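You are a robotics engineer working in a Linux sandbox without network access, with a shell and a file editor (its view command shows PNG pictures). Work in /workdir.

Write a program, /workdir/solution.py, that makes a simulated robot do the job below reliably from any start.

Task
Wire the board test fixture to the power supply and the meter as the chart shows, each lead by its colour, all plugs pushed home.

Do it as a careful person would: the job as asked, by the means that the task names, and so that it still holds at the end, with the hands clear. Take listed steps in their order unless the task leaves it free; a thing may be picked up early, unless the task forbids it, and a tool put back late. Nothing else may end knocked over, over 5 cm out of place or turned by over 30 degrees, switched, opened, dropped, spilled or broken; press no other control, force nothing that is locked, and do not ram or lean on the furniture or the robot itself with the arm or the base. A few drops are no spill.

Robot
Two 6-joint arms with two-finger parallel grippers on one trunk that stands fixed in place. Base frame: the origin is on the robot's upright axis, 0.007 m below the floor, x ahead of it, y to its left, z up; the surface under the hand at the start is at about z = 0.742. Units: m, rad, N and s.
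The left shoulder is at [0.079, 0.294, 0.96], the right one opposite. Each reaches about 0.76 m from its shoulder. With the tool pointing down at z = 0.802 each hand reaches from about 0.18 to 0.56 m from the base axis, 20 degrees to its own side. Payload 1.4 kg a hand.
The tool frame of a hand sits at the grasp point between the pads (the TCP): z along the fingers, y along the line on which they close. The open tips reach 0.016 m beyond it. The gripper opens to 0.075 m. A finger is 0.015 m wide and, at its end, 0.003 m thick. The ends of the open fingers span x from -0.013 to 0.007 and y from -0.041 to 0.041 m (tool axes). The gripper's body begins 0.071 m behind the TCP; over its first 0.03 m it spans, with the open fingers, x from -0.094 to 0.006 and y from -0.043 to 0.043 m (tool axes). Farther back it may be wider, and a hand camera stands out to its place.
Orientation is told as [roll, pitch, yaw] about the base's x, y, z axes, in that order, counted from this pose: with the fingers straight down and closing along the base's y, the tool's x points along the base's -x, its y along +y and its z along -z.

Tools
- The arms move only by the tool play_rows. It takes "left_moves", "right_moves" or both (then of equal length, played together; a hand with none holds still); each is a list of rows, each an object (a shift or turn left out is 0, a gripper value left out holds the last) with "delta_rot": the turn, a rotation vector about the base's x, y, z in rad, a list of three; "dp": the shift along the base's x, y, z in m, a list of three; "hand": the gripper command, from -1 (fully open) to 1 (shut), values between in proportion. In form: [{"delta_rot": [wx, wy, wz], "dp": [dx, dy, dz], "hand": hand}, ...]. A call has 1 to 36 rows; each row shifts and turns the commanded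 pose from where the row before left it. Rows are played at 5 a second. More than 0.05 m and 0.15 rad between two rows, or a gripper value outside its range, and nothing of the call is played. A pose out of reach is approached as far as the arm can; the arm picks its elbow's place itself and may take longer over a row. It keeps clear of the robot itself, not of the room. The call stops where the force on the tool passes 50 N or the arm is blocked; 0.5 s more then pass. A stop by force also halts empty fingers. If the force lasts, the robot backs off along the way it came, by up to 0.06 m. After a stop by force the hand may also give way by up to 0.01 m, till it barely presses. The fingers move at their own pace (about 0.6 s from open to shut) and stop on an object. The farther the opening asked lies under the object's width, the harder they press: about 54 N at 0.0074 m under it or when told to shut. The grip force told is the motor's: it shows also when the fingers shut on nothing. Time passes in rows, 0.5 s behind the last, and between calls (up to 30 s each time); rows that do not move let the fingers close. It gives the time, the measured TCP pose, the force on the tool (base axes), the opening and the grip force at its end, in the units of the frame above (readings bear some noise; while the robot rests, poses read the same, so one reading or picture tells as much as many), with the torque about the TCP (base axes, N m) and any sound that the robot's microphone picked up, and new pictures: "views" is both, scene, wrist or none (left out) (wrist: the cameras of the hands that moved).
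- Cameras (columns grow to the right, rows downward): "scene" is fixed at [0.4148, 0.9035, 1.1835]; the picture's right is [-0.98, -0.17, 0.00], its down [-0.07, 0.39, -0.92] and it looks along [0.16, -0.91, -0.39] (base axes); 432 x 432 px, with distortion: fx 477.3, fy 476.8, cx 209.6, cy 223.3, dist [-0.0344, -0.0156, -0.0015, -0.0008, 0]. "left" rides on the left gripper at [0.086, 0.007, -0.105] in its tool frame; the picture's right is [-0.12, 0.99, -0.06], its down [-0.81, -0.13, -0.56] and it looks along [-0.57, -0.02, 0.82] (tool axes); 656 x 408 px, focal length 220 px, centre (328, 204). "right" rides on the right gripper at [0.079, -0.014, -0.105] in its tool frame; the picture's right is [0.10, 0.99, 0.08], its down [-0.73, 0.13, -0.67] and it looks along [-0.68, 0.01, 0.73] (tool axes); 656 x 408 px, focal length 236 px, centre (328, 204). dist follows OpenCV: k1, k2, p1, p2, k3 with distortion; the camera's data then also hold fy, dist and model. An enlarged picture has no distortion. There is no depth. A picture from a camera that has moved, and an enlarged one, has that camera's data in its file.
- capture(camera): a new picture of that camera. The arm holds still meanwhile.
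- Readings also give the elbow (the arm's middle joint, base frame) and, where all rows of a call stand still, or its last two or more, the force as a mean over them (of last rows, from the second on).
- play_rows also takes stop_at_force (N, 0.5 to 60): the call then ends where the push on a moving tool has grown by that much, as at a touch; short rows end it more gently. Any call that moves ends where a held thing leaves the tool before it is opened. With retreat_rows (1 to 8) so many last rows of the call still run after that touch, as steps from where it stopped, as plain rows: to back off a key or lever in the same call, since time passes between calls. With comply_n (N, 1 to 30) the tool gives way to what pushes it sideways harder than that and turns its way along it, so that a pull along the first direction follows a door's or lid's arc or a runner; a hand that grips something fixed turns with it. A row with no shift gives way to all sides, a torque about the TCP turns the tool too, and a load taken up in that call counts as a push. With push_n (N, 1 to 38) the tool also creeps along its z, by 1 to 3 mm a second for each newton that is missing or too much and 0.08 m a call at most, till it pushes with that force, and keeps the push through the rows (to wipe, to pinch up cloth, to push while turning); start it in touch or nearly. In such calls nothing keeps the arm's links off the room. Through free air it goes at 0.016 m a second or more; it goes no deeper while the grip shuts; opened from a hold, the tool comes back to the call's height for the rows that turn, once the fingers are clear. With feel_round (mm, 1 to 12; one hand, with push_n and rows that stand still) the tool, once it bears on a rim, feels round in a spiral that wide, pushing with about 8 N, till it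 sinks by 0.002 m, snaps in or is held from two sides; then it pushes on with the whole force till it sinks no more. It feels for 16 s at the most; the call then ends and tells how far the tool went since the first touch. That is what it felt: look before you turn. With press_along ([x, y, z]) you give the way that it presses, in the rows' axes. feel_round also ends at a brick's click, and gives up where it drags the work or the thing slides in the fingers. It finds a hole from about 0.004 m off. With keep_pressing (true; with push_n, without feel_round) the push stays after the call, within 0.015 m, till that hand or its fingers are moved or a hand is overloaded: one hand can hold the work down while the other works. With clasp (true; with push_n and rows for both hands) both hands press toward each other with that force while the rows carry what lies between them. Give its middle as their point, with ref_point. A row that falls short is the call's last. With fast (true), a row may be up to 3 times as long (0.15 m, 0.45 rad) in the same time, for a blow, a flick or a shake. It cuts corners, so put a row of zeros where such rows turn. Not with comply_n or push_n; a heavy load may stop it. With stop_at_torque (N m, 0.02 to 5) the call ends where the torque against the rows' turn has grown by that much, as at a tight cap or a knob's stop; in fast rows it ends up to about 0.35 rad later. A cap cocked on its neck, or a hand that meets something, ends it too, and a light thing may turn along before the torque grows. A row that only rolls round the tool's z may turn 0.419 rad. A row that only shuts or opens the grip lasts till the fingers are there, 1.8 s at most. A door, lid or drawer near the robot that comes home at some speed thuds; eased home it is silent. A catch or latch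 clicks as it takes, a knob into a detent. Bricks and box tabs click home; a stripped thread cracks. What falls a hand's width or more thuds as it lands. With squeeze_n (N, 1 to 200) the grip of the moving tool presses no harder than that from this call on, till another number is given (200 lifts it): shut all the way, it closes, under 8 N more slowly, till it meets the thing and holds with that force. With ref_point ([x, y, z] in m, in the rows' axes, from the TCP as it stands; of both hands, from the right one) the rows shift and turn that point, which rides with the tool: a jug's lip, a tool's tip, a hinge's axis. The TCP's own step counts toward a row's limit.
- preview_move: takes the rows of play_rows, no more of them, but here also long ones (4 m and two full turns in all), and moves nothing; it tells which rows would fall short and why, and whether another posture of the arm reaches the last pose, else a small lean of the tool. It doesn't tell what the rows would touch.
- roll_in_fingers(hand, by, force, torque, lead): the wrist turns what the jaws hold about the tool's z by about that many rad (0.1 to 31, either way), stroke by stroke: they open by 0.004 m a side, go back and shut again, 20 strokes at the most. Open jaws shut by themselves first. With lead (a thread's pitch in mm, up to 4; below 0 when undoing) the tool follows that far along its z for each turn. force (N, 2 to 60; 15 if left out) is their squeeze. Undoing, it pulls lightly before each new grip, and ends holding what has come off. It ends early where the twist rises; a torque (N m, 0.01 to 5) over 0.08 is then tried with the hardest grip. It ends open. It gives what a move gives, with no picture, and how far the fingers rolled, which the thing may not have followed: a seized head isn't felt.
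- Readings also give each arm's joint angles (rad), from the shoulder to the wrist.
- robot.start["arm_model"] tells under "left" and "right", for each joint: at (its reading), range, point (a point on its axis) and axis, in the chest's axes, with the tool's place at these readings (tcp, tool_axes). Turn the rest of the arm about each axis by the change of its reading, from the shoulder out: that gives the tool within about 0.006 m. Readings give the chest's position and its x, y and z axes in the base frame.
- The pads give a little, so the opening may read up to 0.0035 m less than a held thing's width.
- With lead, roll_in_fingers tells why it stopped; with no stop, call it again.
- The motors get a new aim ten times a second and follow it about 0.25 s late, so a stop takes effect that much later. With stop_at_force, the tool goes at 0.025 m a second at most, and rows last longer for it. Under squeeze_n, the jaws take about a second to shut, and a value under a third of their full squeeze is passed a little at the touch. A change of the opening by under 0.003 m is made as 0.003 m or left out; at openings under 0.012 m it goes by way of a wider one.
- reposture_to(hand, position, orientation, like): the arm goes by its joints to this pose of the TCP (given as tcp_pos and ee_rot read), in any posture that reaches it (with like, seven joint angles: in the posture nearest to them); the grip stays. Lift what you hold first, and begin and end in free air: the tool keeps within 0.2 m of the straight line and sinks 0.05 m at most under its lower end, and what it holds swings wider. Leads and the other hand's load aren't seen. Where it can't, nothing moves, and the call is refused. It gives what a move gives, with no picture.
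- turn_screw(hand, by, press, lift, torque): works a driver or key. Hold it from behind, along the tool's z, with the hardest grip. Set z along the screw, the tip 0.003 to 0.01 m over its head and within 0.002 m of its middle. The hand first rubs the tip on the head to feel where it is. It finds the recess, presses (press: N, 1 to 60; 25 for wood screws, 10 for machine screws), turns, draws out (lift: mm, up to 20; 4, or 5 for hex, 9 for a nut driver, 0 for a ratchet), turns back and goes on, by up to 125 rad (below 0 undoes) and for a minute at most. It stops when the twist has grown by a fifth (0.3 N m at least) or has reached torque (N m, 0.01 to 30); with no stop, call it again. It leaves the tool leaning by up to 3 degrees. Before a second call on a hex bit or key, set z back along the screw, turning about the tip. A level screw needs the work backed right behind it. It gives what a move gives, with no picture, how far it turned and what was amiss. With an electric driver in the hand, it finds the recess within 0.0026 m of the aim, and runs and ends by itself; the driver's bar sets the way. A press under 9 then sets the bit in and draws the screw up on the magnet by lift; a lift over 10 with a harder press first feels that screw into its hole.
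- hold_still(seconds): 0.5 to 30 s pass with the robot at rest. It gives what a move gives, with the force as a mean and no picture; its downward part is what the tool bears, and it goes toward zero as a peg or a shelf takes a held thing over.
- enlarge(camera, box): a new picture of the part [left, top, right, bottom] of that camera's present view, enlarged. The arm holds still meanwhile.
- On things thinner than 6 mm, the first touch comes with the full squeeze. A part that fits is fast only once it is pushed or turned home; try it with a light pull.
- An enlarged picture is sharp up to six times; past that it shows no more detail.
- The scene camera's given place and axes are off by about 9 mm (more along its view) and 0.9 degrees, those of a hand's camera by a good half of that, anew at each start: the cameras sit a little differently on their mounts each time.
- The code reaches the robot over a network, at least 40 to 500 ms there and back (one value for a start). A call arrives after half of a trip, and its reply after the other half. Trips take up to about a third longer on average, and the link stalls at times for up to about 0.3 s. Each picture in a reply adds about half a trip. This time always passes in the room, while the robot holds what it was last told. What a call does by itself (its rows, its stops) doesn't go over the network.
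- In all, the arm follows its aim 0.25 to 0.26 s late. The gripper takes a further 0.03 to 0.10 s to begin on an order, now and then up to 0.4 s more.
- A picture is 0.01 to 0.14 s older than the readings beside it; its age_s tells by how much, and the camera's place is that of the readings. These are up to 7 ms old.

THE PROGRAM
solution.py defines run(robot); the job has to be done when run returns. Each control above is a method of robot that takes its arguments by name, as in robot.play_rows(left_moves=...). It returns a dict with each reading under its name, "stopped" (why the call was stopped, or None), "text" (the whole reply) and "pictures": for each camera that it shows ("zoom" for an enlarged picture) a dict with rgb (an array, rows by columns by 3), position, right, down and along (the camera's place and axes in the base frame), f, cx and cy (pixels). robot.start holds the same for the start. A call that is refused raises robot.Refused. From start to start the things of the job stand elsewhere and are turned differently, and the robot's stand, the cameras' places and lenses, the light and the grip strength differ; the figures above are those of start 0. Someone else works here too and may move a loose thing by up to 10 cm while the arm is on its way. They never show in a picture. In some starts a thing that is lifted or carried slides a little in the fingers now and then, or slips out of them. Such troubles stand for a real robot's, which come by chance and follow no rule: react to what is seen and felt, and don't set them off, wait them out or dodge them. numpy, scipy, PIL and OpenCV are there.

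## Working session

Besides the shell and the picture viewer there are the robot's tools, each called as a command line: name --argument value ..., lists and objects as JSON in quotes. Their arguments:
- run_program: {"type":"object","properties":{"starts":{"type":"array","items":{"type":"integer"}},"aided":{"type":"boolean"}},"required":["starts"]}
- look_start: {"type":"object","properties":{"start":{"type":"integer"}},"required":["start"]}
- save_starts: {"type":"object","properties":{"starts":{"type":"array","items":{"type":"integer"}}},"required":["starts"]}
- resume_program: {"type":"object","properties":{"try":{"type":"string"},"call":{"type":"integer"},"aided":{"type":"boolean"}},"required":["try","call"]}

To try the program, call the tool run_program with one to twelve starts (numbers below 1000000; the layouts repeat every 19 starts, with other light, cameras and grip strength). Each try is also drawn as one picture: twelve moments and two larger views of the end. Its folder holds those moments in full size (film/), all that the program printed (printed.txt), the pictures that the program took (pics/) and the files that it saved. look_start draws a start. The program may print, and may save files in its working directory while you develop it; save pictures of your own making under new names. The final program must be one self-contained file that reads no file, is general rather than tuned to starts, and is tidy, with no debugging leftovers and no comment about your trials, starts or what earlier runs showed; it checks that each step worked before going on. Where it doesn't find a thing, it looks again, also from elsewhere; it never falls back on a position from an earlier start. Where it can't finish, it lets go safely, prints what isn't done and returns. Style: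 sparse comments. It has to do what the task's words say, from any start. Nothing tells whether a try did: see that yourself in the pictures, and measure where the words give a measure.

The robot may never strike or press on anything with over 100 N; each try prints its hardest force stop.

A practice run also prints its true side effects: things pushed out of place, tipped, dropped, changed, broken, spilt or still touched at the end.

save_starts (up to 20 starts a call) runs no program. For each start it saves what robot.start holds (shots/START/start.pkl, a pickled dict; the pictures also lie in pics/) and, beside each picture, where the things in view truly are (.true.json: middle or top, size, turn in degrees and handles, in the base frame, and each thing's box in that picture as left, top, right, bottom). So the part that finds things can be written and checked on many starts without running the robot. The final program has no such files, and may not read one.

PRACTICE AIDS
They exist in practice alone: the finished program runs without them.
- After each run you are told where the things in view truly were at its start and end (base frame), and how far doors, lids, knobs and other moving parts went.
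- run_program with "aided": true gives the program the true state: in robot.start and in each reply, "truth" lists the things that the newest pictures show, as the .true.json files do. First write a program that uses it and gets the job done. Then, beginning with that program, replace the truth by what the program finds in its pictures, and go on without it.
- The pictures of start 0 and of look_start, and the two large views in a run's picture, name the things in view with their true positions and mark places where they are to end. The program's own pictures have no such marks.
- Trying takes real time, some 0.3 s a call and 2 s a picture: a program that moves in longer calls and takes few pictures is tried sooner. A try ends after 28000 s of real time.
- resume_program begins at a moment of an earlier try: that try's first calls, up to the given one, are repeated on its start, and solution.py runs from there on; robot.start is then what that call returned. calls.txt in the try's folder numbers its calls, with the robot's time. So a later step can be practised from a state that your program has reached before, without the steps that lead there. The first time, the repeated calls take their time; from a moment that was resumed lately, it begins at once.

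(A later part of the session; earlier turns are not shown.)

```bash
cd /workdir && wc -l src/*.py && cat build.sh exp.sh ed.py && cat src/00_head.py src/01_note.py src/10_geom.py
```

```text
    17 src/00_head.py
     2 src/01_note.py
    77 src/10_geom.py
    99 src/15_prints.py
    14 src/16_chartprint.py
    82 src/20_view.py
   167 src/30_panel.py
    84 src/35_chart.py
    88 src/38_shape.py
   133 src/40_arm.py
   138 src/45_plug.py
   209 src/50_bench.py
   252 src/60_rig.py
   111 src/70_survey.py
   157 src/75_find.py
   204 src/80_plan.py
   139 src/85_hands.py
   195 src/88_insert.py
    66 src/95_run.py
  2234 total
#!/bin/bash
# build.sh [extra dev files...] : src/*.py (+ extras) -> solution.py ; lib -> dev/sol.py
cd /workdir
python3 - "$@" <<'P'
import sys,glob
s='\n\n\n'.join(open(f).read().strip('\n') for f in sorted(glob.glob('src/*.py')))+'\n'
open('dev/sol.py','w').write(s)
for f in sys.argv[1:]: s+='\n\n'+open('dev/'+f).read()
compile(s,'solution.py','exec')
open('solution.py','w').write(s)
P
#!/bin/bash
cd /workdir; ./build.sh; (echo "import sys; sys.path.insert(0,'/workdir/dev'); sys.dont_write_bytecode=True"; echo "from dbg import *"; cat dev/$1) > solution.py
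def sub(f,a,b,n=1):
    f='/workdir/'+f; s=open(f).read(); assert s.count(a)>=1,(f,a); assert n!=1 or s.count(a)==1,(f,a,s.count(a)); open(f,'w').write(s.replace(a,b))
def cut(f,a,b,new):
    """replace from the start of a up to the start of b (None: end)"""
    f='/workdir/'+f; s=open(f).read(); i=s.index(a); j=len(s) if b is None else s.index(b,i+1); open(f,'w').write(s[:i]+new+s[j:])
"""Wire the board test fixture to the power supply and the meter."""
import base64
import contextlib
import itertools
import re
import zlib

import cv2
import numpy as np
from scipy.linalg import block_diag
from scipy.optimize import least_squares, linear_sum_assignment, minimize
from scipy.spatial.transform import Rotation

MM = 0.001
DEG = np.pi / 180
UP = np.array([0.0, 0.0, 1.0])
DOWN = np.diag([-1.0, 1.0, -1.0])
def note(*things):
    HOOK(*things)
# ---------------------------------------------------------------- geometry

def length(v):
    return np.linalg.norm(v, axis=-1)


def unit(v):
    return np.asarray(v, float) / (length(v)[..., None] + 1e-12)


def turn(v):
    return cv2.Rodrigues(np.array(v, float))[0]


def turns(axis, angles):
    """Rotation matrices about one base axis."""
    c, s = np.cos(angles), np.sin(angles)
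    R = np.zeros(np.shape(angles) + (3, 3))
    i, j = (axis + 1) % 3, (axis + 2) % 3
    R[..., axis, axis], R[..., i, i], R[..., j, j], R[..., i, j], R[..., j, i] = 1, c, c, -s, s
    return R


def rx(angles):
    return turns(0, angles)


def ry(angles):
    return turns(1, angles)


def rz(angles):
    return turns(2, angles)


def attitude(yaw, tilt, lean=0.0):
    """The tool's axes, counted from straight down; a tilt above zero lowers the camera."""
    return rz(yaw) @ ry(-tilt) @ rx(lean) @ DOWN


def wrap(a):
    return (a + np.pi) % (2 * np.pi) - np.pi


def heading(v):
    return np.arctan2(v[..., 1], v[..., 0])


def pose(R=np.eye(3), p=(0, 0, 0)):
    T = np.zeros(np.broadcast_shapes(np.shape(R)[:-2], np.shape(p)[:-1]) + (4, 4))
    T[..., :3, :3], T[..., :3, 3], T[..., 3, 3] = R, p, 1
    return T


def inverse(T):
    R = np.swapaxes(T[..., :3, :3], -1, -2)
    return pose(R, -(R @ T[..., :3, 3:])[..., 0])


def apply(T, points):
    points = np.asarray(points, float)
    origin = T[..., None, :3, 3] if points.ndim > 1 else T[..., :3, 3]
    return points @ np.swapaxes(T[..., :3, :3], -1, -2) + origin


def shifted(T, d):
    return pose(T[..., :3, :3], T[..., :3, 3] + d)


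def nudged(T, d):
    """T shifted by d[:3] and turned by d[3:] about its own origin, in the outer axes."""
    return pose(turn(d[3:6]) @ T[:3, :3], T[:3, 3] + d[:3])


def gap(A, B):
    """The nudge that takes A to B."""
    return np.r_[B[:3, 3] - A[:3, 3], Rotation.from_matrix(B[:3, :3] @ A[:3, :3].T).as_rotvec()]
```

```bash
cd /workdir && cat src/20_view.py src/30_panel.py src/38_shape.py && head -c 1500 src/15_prints.py && wc -c src/15_prints.py src/16_chartprint.py
```

```text
# ---------------------------------------------------------------- pictures

class View:
    """A picture with its camera's matrix K, its pose as read and its best known pose T."""

    def __init__(self, picture):
        self.rgb = picture["rgb"]
        self.grey = self.rgb.max(axis=2).astype(np.float32)
        self.smooth = blur(np.float32(self.rgb), 0.7)
        self.size = np.array(self.grey.shape[::-1])
        self.f = picture["f"]
        self.K = np.array([[self.f, 0, picture["cx"] - 0.5], [0, self.f, picture["cy"] - 0.5], [0, 0, 1]])
        axes = np.c_[picture["right"], picture["down"], picture["along"]]
        self.read = pose(Rotation.from_matrix(axes).as_matrix(), picture["position"])
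        self.T = self.read
        self.balls = np.zeros((0, 4))

    @property
    def eye(self):
        return self.T[:3, 3]

    def project(self, points, T=None):
        x = apply(inverse(self.T if T is None else T), points) @ self.K.T
        return x[..., :2] / np.maximum(x[..., 2:], 1e-4)

    def rays(self, pixels):
        pixels = np.asarray(pixels, float)
        x = np.concatenate([pixels, np.ones(pixels.shape[:-1] + (1,))], axis=-1)
        return unit(x @ np.linalg.inv(self.K).T @ self.T[:3, :3].T)

    def at_height(self, pixels, z):
        d = self.rays(pixels)
        return self.T[:3, 3] + d * (z - self.T[2, 3]) / d[..., 2:]

    def shows(self, points, margin=0):
        uv = self.project(points)
        return ((uv >= margin) & (uv <= self.size - 1 - margin)).all(axis=-1)

    def sees(self, points):
        return self.shows(points, 8) & ~screened(self.eye, points, self.balls) & ~BODY.hides(self.eye, points)

    def sample(self, pixels):
        """The logarithm of the colour at a grid of pixels."""
        return np.log(cv2.remap(self.smooth, np.float32(pixels), None, cv2.INTER_LINEAR, borderMode=cv2.BORDER_REPLICATE) + 12)

    def unhidden(self, depth=0.6):
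        """The pixels that the robot does not cover, up to that distance."""
        mask = np.ones(self.grey.shape, np.uint8)
        angles = np.linspace(0, 2 * np.pi, 12, endpoint=False)
        for centre, radius in zip(self.balls[:, :3], self.balls[:, 3] * 1.1 + 0.5 * MM):
            ray = centre - self.eye
            if ray @ self.T[:3, 2] > radius + 5 * MM and length(ray) < depth:
                side = unit(np.cross(ray, self.T[:3, 1]))
                rim = np.outer(np.cos(angles), side) + np.outer(np.sin(angles), np.cross(unit(ray), side))
                cv2.fillConvexPoly(mask, np.int32(self.project(centre + radius * rim).round()), 0)
        return mask

    def homography(self, plane):
        return self.K @ (inverse(self.T) @ plane)[:3, [0, 1, 3]]

    def flatten(self, image, plane, size):
        """The image resampled on a plane whose axes are one dot long, and where that is valid."""
        H = self.homography(plane)
        flags = cv2.WARP_INVERSE_MAP | cv2.INTER_LINEAR
        flat = cv2.warpPerspective(image, H, size, flags=flags, borderMode=cv2.BORDER_REPLICATE)
        valid = cv2.warpPerspective(np.full(self.grey.shape, 255, np.uint8), H, size, flags=flags) == 255
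        depth = H[2, 0] * np.arange(size[0]) + H[2, 1] * np.arange(size[1])[:, None] + H[2, 2]
        return flat, valid & (depth > 0.02)


def blur(image, sigma):
    return cv2.GaussianBlur(image, (0, 0), sigma)


def summit(scores):
    """The highest inner score and its place to a fraction of a dot."""
    scores = np.nan_to_num(scores, nan=0, posinf=0, neginf=0)
    _, best, _, (x, y) = cv2.minMaxLoc(scores)
    if not (0 < x < scores.shape[1] - 1 and 0 < y < scores.shape[0] - 1):
        return 0.0, np.array([x, y], float)
    fine = [0.5 * (a - c) / (a - 2 * b + c - 1e-9) for a, b, c in (scores[y, x - 1:x + 2], scores[y - 1:y + 2, x])]
    return best, np.array([x, y]) + fine
# ---------------------------------------------------------------- instruments

# Width, depth and height of each case and the places of its sockets, in mm at scale 1.
CASES = {
    "supply": ((132, 151, 49.1), {"PLUS": (-40, -46), "MINUS": (0, -46), "USB": (40, -46)}),
    "fixture": ((166, 109, 30), {"PLUS": (-60, -28), "MINUS": (-20, -28), "CHARGE": (20, -28), "PROBE": (60, -28)}),
    "meter": ((94, 156, 41.4), {"VOLTS": (-22, -48), "AMPS": (22, -48)}),
}
FITTINGS = {"supply": (-22, 22, -24, 24), "fixture": (-72, 72, -4, 48), "meter": (-24, 24, -26, 24)}
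SLOTS = {"USB": (2.45, 6.2), "CHARGE": (1.7, 4.5)}
CLEAR = 1.8
DOT = 0.2 * MM
ART = np.array([[DOT, 0, -431.5 * DOT], [0, -DOT, 399.5 * DOT], [0, 0, 1]])


def unpack(code, rows, columns):
    bits = np.unpackbits(np.frombuffer(zlib.decompress(base64.b64decode(code)), np.uint8))
    return np.bitwise_xor.accumulate(bits[:rows * columns].reshape(rows, columns), axis=0)


class Panel:
    """The top face of an instrument: its print, its sockets and where it stands."""

    def __init__(self, name):
        self.name = name
        self.size = np.array(CASES[name][0]) * MM
        self.sockets = {label: np.array([x, y, 0]) * MM for label, (x, y) in CASES[name][1].items()}
        self.place = None
        self.patches = []
        art = np.zeros((800, 864), np.float32)
        x, y = np.meshgrid((np.arange(864) - 431.5) / 5, (399.5 - np.arange(800)) / 5)
        for label, (sx, sy) in CASES[name][1].items():
            r = np.hypot(x - sx, y - sy)
            if label == "MINUS":
                art += (r < 3.1) & (r > 2.3)
                self.patches.append((sx - 6, sx + 6, sy - 6, sy + 6))
                continue
            hole = r < 2.2
            if label in SLOTS:
                hole = (abs(x - sx) < SLOTS[label][0] + 0.2) & (abs(y - sy) < SLOTS[label][1] + 0.2)
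            art += 0.85 * ((r < 10.08) & ~hole)
            self.patches.append((sx - 14, sx + 14, sy - 12.5, sy + 14))
        for (x0, x1, y0, y1), code in PRINT[name].values():
            art[400 - 5 * y1:400 - 5 * y0, 432 + 5 * x0:432 + 5 * x1] = unpack(code, 5 * (y1 - y0), 5 * (x1 - x0))
            cuts = np.linspace(x0, x1, round((x1 - x0) / 19) + 1)
            self.patches += [(a, b, y0, y1) for a, b in zip(cuts, cuts[1:])]
        self.patches = np.array([[(a, c), (b, c), (b, d), (a, d)] for a, b, c, d in self.patches]) * MM
        self.arts = [cv2.resize(art, None, fx=0.5 ** k, fy=0.5 ** k, interpolation=cv2.INTER_AREA) for k in range(4)]

    def frame(self, bench, place=None):
        """Panel to world, with the scale in it."""
        x, y, yaw = self.place if place is None else place
        return pose(rz(yaw) * bench.scale, [x, y, bench.z + self.size[2] * bench.scale])

    def draw(self, H, size):
        """The print as a camera would see it through the homography H."""
        middle = self.patches.mean(axis=(0, 1))
        ends = cv2.perspectiveTransform(np.array([[middle, middle + [DOT, 0], middle + [0, DOT]]]), H)[0]
        per_dot = np.linalg.norm(ends[1:] - ends[0], axis=1).max()
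        over = 3 if per_dot < 0.8 else 2
        level = int(np.clip(np.floor(-np.log2(per_dot * over)), 0, 3))
        k = 2 ** level
        coarse = np.array([[k, 0, (k - 1) / 2], [0, k, (k - 1) / 2], [0, 0, 1]])
        fine = np.array([[over, 0, (over - 1) / 2], [0, over, (over - 1) / 2], [0, 0, 1]])
        big = cv2.warpPerspective(self.arts[level], fine @ H @ ART @ coarse, (size[0] * over, size[1] * over))
        return blur(cv2.resize(big, size, interpolation=cv2.INTER_AREA), 0.8)

    def scores(self, view, frame, reach):
        """For each patch of print in view: its middle, its expected pixel and its match at each shift."""
        corners = apply(frame, np.dstack([self.patches, np.zeros(self.patches.shape[:2])]))
        uv = view.project(corners)
        areas = np.array([cv2.contourArea(np.float32(np.clip(quad, -1e4, 1e4))) for quad in uv])
        seen = np.flatnonzero(view.shows(corners, -reach // 3).all(axis=1) & (areas > 40))
        if len(seen) == 0 or view.T[2, 3] < frame[2, 3] + 5 * MM:
            return []
        low = np.floor(uv[seen].min(axis=(0, 1))).astype(int) - 2
        size = np.ceil(uv[seen].max(axis=(0, 1))).astype(int) + 3 - low
        model = self.draw(np.array([[1, 0, -low[0]], [0, 1, -low[1]], [0, 0, 1]]) @ view.homography(frame), tuple(size))
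        pad = 2 * reach + 4
        grey = cv2.copyMakeBorder(blur(view.grey, 0.5), pad, pad, pad, pad, cv2.BORDER_REFLECT)
        found = []
        for i in seen:
            (x0, y0), (x1, y1) = np.floor(uv[i].min(axis=0)).astype(int), np.ceil(uv[i].max(axis=0)).astype(int) + 1
            mask = np.zeros((y1 - y0, x1 - x0), np.float32)
            cv2.fillConvexPoly(mask, np.int32(np.round(uv[i] - [x0, y0])), 1.0)
            patch = model[y0 - low[1]:y1 - low[1], x0 - low[0]:x1 - low[0]]
            n = mask.sum()
            patch = (patch - (patch * mask).sum() / n) * mask
            area = grey[y0 + pad - reach:y1 + pad + reach, x0 + pad - reach:x1 + pad + reach]
            area = area - area.mean()
            dot, total, squares = (cv2.matchTemplate(a, b, cv2.TM_CCORR)
                                   for a, b in ((area, patch), (area, mask), (area * area, mask)))
            spread = np.sqrt(np.maximum(squares - total ** 2 / n, 16 * n))
            middle = np.r_[self.patches[i].mean(axis=0), 0]
            found.append((middle, view.project(apply(frame, middle)), dot / (spread * np.linalg.norm(patch) + 1e-6)))
        return found

    def match(self, view, frame, reach, least=0.75):
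        """Points of the panel and the pixels at which the picture shows them."""
        found = self.scores(view, frame, reach)
        points, pixels = [], []
        if found:
            play = max(2, reach // 5)
            kernel = np.ones((2 * play + 1, 2 * play + 1))
            votes = sum(cv2.dilate(np.maximum(s - 0.5, 0) ** 2, kernel) for _, _, s in found)
            x, y = cv2.minMaxLoc(blur(votes, play / 2))[3]
            x0, y0 = max(x - play - 2, 0), max(y - play - 2, 0)
            for middle, expected, s in found:
                score, at = summit(s[y0:y + play + 3, x0:x + play + 3])
                if score > least:
                    points.append(middle)
                    pixels.append(expected + at + [x0, y0] - reach)
        return np.reshape(points, (-1, 3)), np.reshape(pixels, (-1, 2))


def resect(view, points, pixels, prior, shift, twist):
    """The camera's pose from known points, held near the prior by so many m and rad."""
    noise = 0.12 * np.sqrt(view.f / 240)
    spread = np.repeat([shift, twist], 3)

    def errors(d):
        e = (view.project(points, nudged(prior, d * spread)) - pixels) / noise
        size = np.linalg.norm(e, axis=1, keepdims=True)
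        return np.r_[(e / (1 + (size / 2) ** 2) ** 0.3).ravel(), d]

    d = least_squares(errors, gap(prior, view.T) / spread, max_nfev=25).x
    T = nudged(prior, d * spread)
    return T, np.linalg.norm(view.project(points, T) - pixels, axis=1) < 5 * noise


def track(view, panel, frame, slack):
    """Matches of a panel's print in a view whose pose may be off by the slack, in m at the panel."""
    prior = view.T
    distance = max(np.linalg.norm(frame[:3, 3] - prior[:3, 3]), 0.1)
    reach = int(np.clip(slack * view.f / distance, 5, 70))
    try:
        for reach, least in ((reach, 0.62), (max(reach // 4, 4), 0.7), (3, 0.8)):
            points, pixels = panel.match(view, frame, reach, least)
            if len(points) < 3:
                return points[:0], pixels[:0]
            view.T, good = resect(view, apply(frame, points), pixels, prior, slack / 2, slack * 2)
    finally:
        view.T = prior
    if good.sum() < 3:
        good[:] = False
    return points[good], pixels[good]


def edge_field(image, faint):
    slopes = np.dstack([cv2.Sobel(image, -1, 1, 0), cv2.Sobel(image, -1, 0, 1)])
    return slopes / np.sqrt(blur((slopes ** 2).sum(axis=2), 1.5) + faint ** 2)[..., None]


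def register(view, panel, frame, centre, slack):
    """Match the print round a point by its edges, much of which may be hidden.

    Returns how clearly the best match stands out, its strength and the pixel of the point.
    """
    expected, gain = view.project(centre), view.f / length(centre - view.eye)
    reach, (rows, columns) = int(slack * gain), np.indices(view.grey.shape)
    near = 1 / (1 + ((columns - expected[0]) ** 2 + (rows - expected[1]) ** 2) / (0.03 * gain) ** 2) ** 2
    model = np.float32(edge_field(panel.draw(view.homography(frame), tuple(view.size)), 0.3) * near[..., None])
    image = np.pad(edge_field(blur(view.grey, 0.7), 12), ((reach, reach), (reach, reach), (0, 0)))
    scores = cv2.matchTemplate(image, model, cv2.TM_CCORR) / np.float32((model ** 2).sum() + 1)
    best, at = summit(scores)
    cv2.circle(scores, np.int32(at), int(2.5 * MM * gain) + 1, 0, -1)
    return best / (scores.max() + 0.02), best, expected + at - reach
# ---------------------------------------------------------------- shapes

# A finger's sections in the tool's frame: z, x of its slanting back, thickness. Its straight edge is at x = 6 mm.
FINGER = np.array([(-49, -94, 22), (-42, -75, 19), (-28, -50, 13), (-10, -31, 7), (16, -5, 3)]) * MM
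PALM = np.array([(x, y, -74, 16) for x in (-84, -58, -32, -6) for y in (-33, -11, 11, 33)]
                + [(-44, 0, z, 32) for z in (-105, -135, -170)] + [(-82, 0, -96, 20)]) * MM


def finger_balls(pitch):
    """Balls that fill a finger whose pad lies at y = 0, no closer together than the pitch."""
    balls, z = [], 14.4 * MM
    while z > -64 * MM:
        back, thickness = (np.interp(z, FINGER[:, 0], FINGER[:, i]) for i in (1, 2))
        r = thickness / 2
        step = max(1.2 * r, pitch)
        first, last = back + 1.3 * r, 6 * MM - r
        balls += [(x, r, z, r) for x in np.linspace(first, last, int((last - first) / step) + 2)]
        z -= step
    return np.array(balls)


FINGER_BALLS = {False: finger_balls(16 * MM), True: finger_balls(3 * MM)}


def carried(T, balls):
    centres = apply(T, balls[:, :3])
    return np.concatenate([centres, np.broadcast_to(balls[:, 3:], centres.shape[:-1] + (1,))], axis=-1)


def strung(a, b, shares, radius):
    """Balls along the lines from a to b."""
    centres = a[..., None, :] + (b - a)[..., None, :] * np.reshape(shares, (-1, 1))
    return np.concatenate([centres, np.full(centres.shape[:-1] + (1,), radius)], axis=-1)


def apart(a, b):
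    """The least gap between two sets of balls; either may come as a stack of sets."""
    a, b = np.float32(a), np.float32(b)
    p, q = a[..., :3], np.swapaxes(b[..., :3], -1, -2)
    squares = (p * p).sum(axis=-1, keepdims=True) + (q * q).sum(axis=-2, keepdims=True) - 2 * p @ q
    return (np.sqrt(np.maximum(squares, 0)) - 1.15 * (a[..., 3:] + b[..., None, :, 3])).min(axis=(-1, -2), initial=1)


def screened(eye, points, balls):
    """Which of the points the balls hide from the eye."""
    rays, centres = points - eye, balls[:, :3] - eye
    along = unit(rays) @ centres.T
    inside = length(centres) ** 2 - along ** 2 < (balls[:, 3] * 1.1 + 0.5 * MM) ** 2
    return (inside & (along > 0.02) & (along < length(rays)[..., None])).any(axis=-1)


class Space:
    """What the arms must keep off: a level floor and named blocks."""

    def __init__(self, floor):
        self.floor, self.blocks = floor, {}
        self.put("yoke", pose(), (-0.1, -0.44, 0.795), (0.156, 0.44, 0.848))
        self.put("trunk", pose(), (-0.1, -0.1, 0.0), (0.08, 0.1, 1.8))
        for y in (-0.3, 0.3):
            self.put(("shoulder", y), pose(p=(0.06, y, 0)), (-0.04, -0.04, 0.8), (0.045, 0.04, 0.99))

    def put(self, name, T, low, high):
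        self.blocks[name] = inverse(T @ pose(p=np.add(low, high) / 2)), np.subtract(high, low) / 2

    def distance(self, points, floor=True):
        flat = np.float32(points).reshape(-1, 3).T
        least = flat[2] - np.float32(self.floor * floor)
        for T, half in self.blocks.values():
            d = abs(np.float32(T[:3, :3]) @ flat + np.float32(T[:3, 3:])) - np.float32(half)[:, None]
            least = np.minimum(least, np.sqrt((np.maximum(d, 0) ** 2).sum(axis=0)) + np.minimum(d.max(axis=0), 0))
        return least.reshape(np.shape(points)[:-1])

    def clearance(self, balls):
        return (self.distance(balls[..., :3]) - 1.15 * balls[..., 3]).min(axis=-1)

    def hides(self, eye, points):
        """Which of the points the blocks hide from the eye."""
        hidden = np.zeros(np.shape(points)[:-1], bool)
        for T, half in self.blocks.values():
            start = apply(T, eye)
            way = apply(T, points) - start + 1e-9
            a, b = (-half - start) / way, (half - start) / way
            enter, leave = np.minimum(a, b).max(axis=-1), np.maximum(a, b).min(axis=-1)
            hidden |= (enter < leave) & (enter > 0) & (leave < 1)
        return hidden


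BODY = Space(0.0)
PRINT = {
    "fixture": {
        "PLUS": ((-78, -43, -52, -41),
            "eNrNVDFywyAQXCSPRKGxKV1kbOUHKl14xnpKnuAyna/Ms3gKT8gLROAQCiDazEQFHKuD29tFAv7r01ur0X676EoQbn75WAGfkGcXacJw"
            "xgmXkH5ct5EfPtCGVZMc6CCxR2UVHUtUrmczarNcPAwnCpPxpynsG9NiDdQhFJA5B1mT4N3U0HvSaHzmqoQRjWwVx2VuIPiMy0P67pLl"
            "RLat2VNwDdy4ZoeZUnTwM3uXot1e82MudnSNIppywHYe5XQD+y5rsF1znnnf2pd52MSxTTMqxajoe6sI3vRfpQXKqa5k1RuZa+06FBhn"
            "Ga9IMExg8goO0Fva1S5uMALUL6kqTcOMqSS1Oh9v9C86Cyr8Dt+IQ6cUFeyihk/ngiNv1jBe1DfvL7GW1qn5Wpii/rs/ww8QaTL2"),
        "MINUS": ((-39, -2, -52, -41),
            "eNrdVEFOwzAQHDem8QHBHjmgNogPcOwJwk/6jHLCVT9mlY/kCZG49FAV1l7bcZI+AGGpijpZz8zOrgL8//PAP3UBPt0aG+AVJ+CM+rtn"
            "GBYt0fa5Q2MPwB6PWHq4CTcbkzgIXBkgmIKaECvDUQXsqxYTI5QgE6niqc9lVebXyrbzbrSWmzTRZKSZAJG9K6xkTXs9q/S+TVKC3obH"
            "i/y7yRLKReEt83mJcEFjNaIcEurFXzOStD7x7DtrsphDohy6WkrnlGJKfXRSSJM27+WmGiYgZ1eiWROVTRlK8uPYXJR0o1FR3gzxs7ua"
            "6vtxMsYh5tmEPdwKq6XUpla8qbzLs534cKDqYMsG/bZWMJp33bsyunRi4jNv5yJgBm7mJLwhGbzdR+rWB7Hxg9gCb/YJX9Vd3WN94rHz"
            "qvWVk+BXOYkfNldf/tQ34RcJ8TKQ"),
        "CHARGE": ((1, 39, -52, -41),
            "eNrtUztyhDAMfTKeXReZ2F1SZBafIMMJiI/CMVI6Va7FUcgNKCl2cOQPXsi2KVfDYEnW5/EkgIf8o3werLMvyvMFPbSnK9qwgH4mCnyC"
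            "xhMkHFSMecMrhhyucJJJsdEgv/kdpOGDkmFUdEQRh6bWVVVPNp0SFDxoFdBh4qwx1/OpllKyFJK4pXJNp2xBw8hiwyElCLxsQY0vsFDR"
            "5tSEXsnDbZKPJX9shkxhPtLnuqJ0N5+0HoGx6nAIlbv3vdg7Dy1MXVMMU/AHL3aelkliZLXmeeYyfa3wXj8vUlyilCFZRxLJ+YOg5ba0"
      9114 src/15_prints.py
 1410 src/16_chartprint.py
10524 total
```

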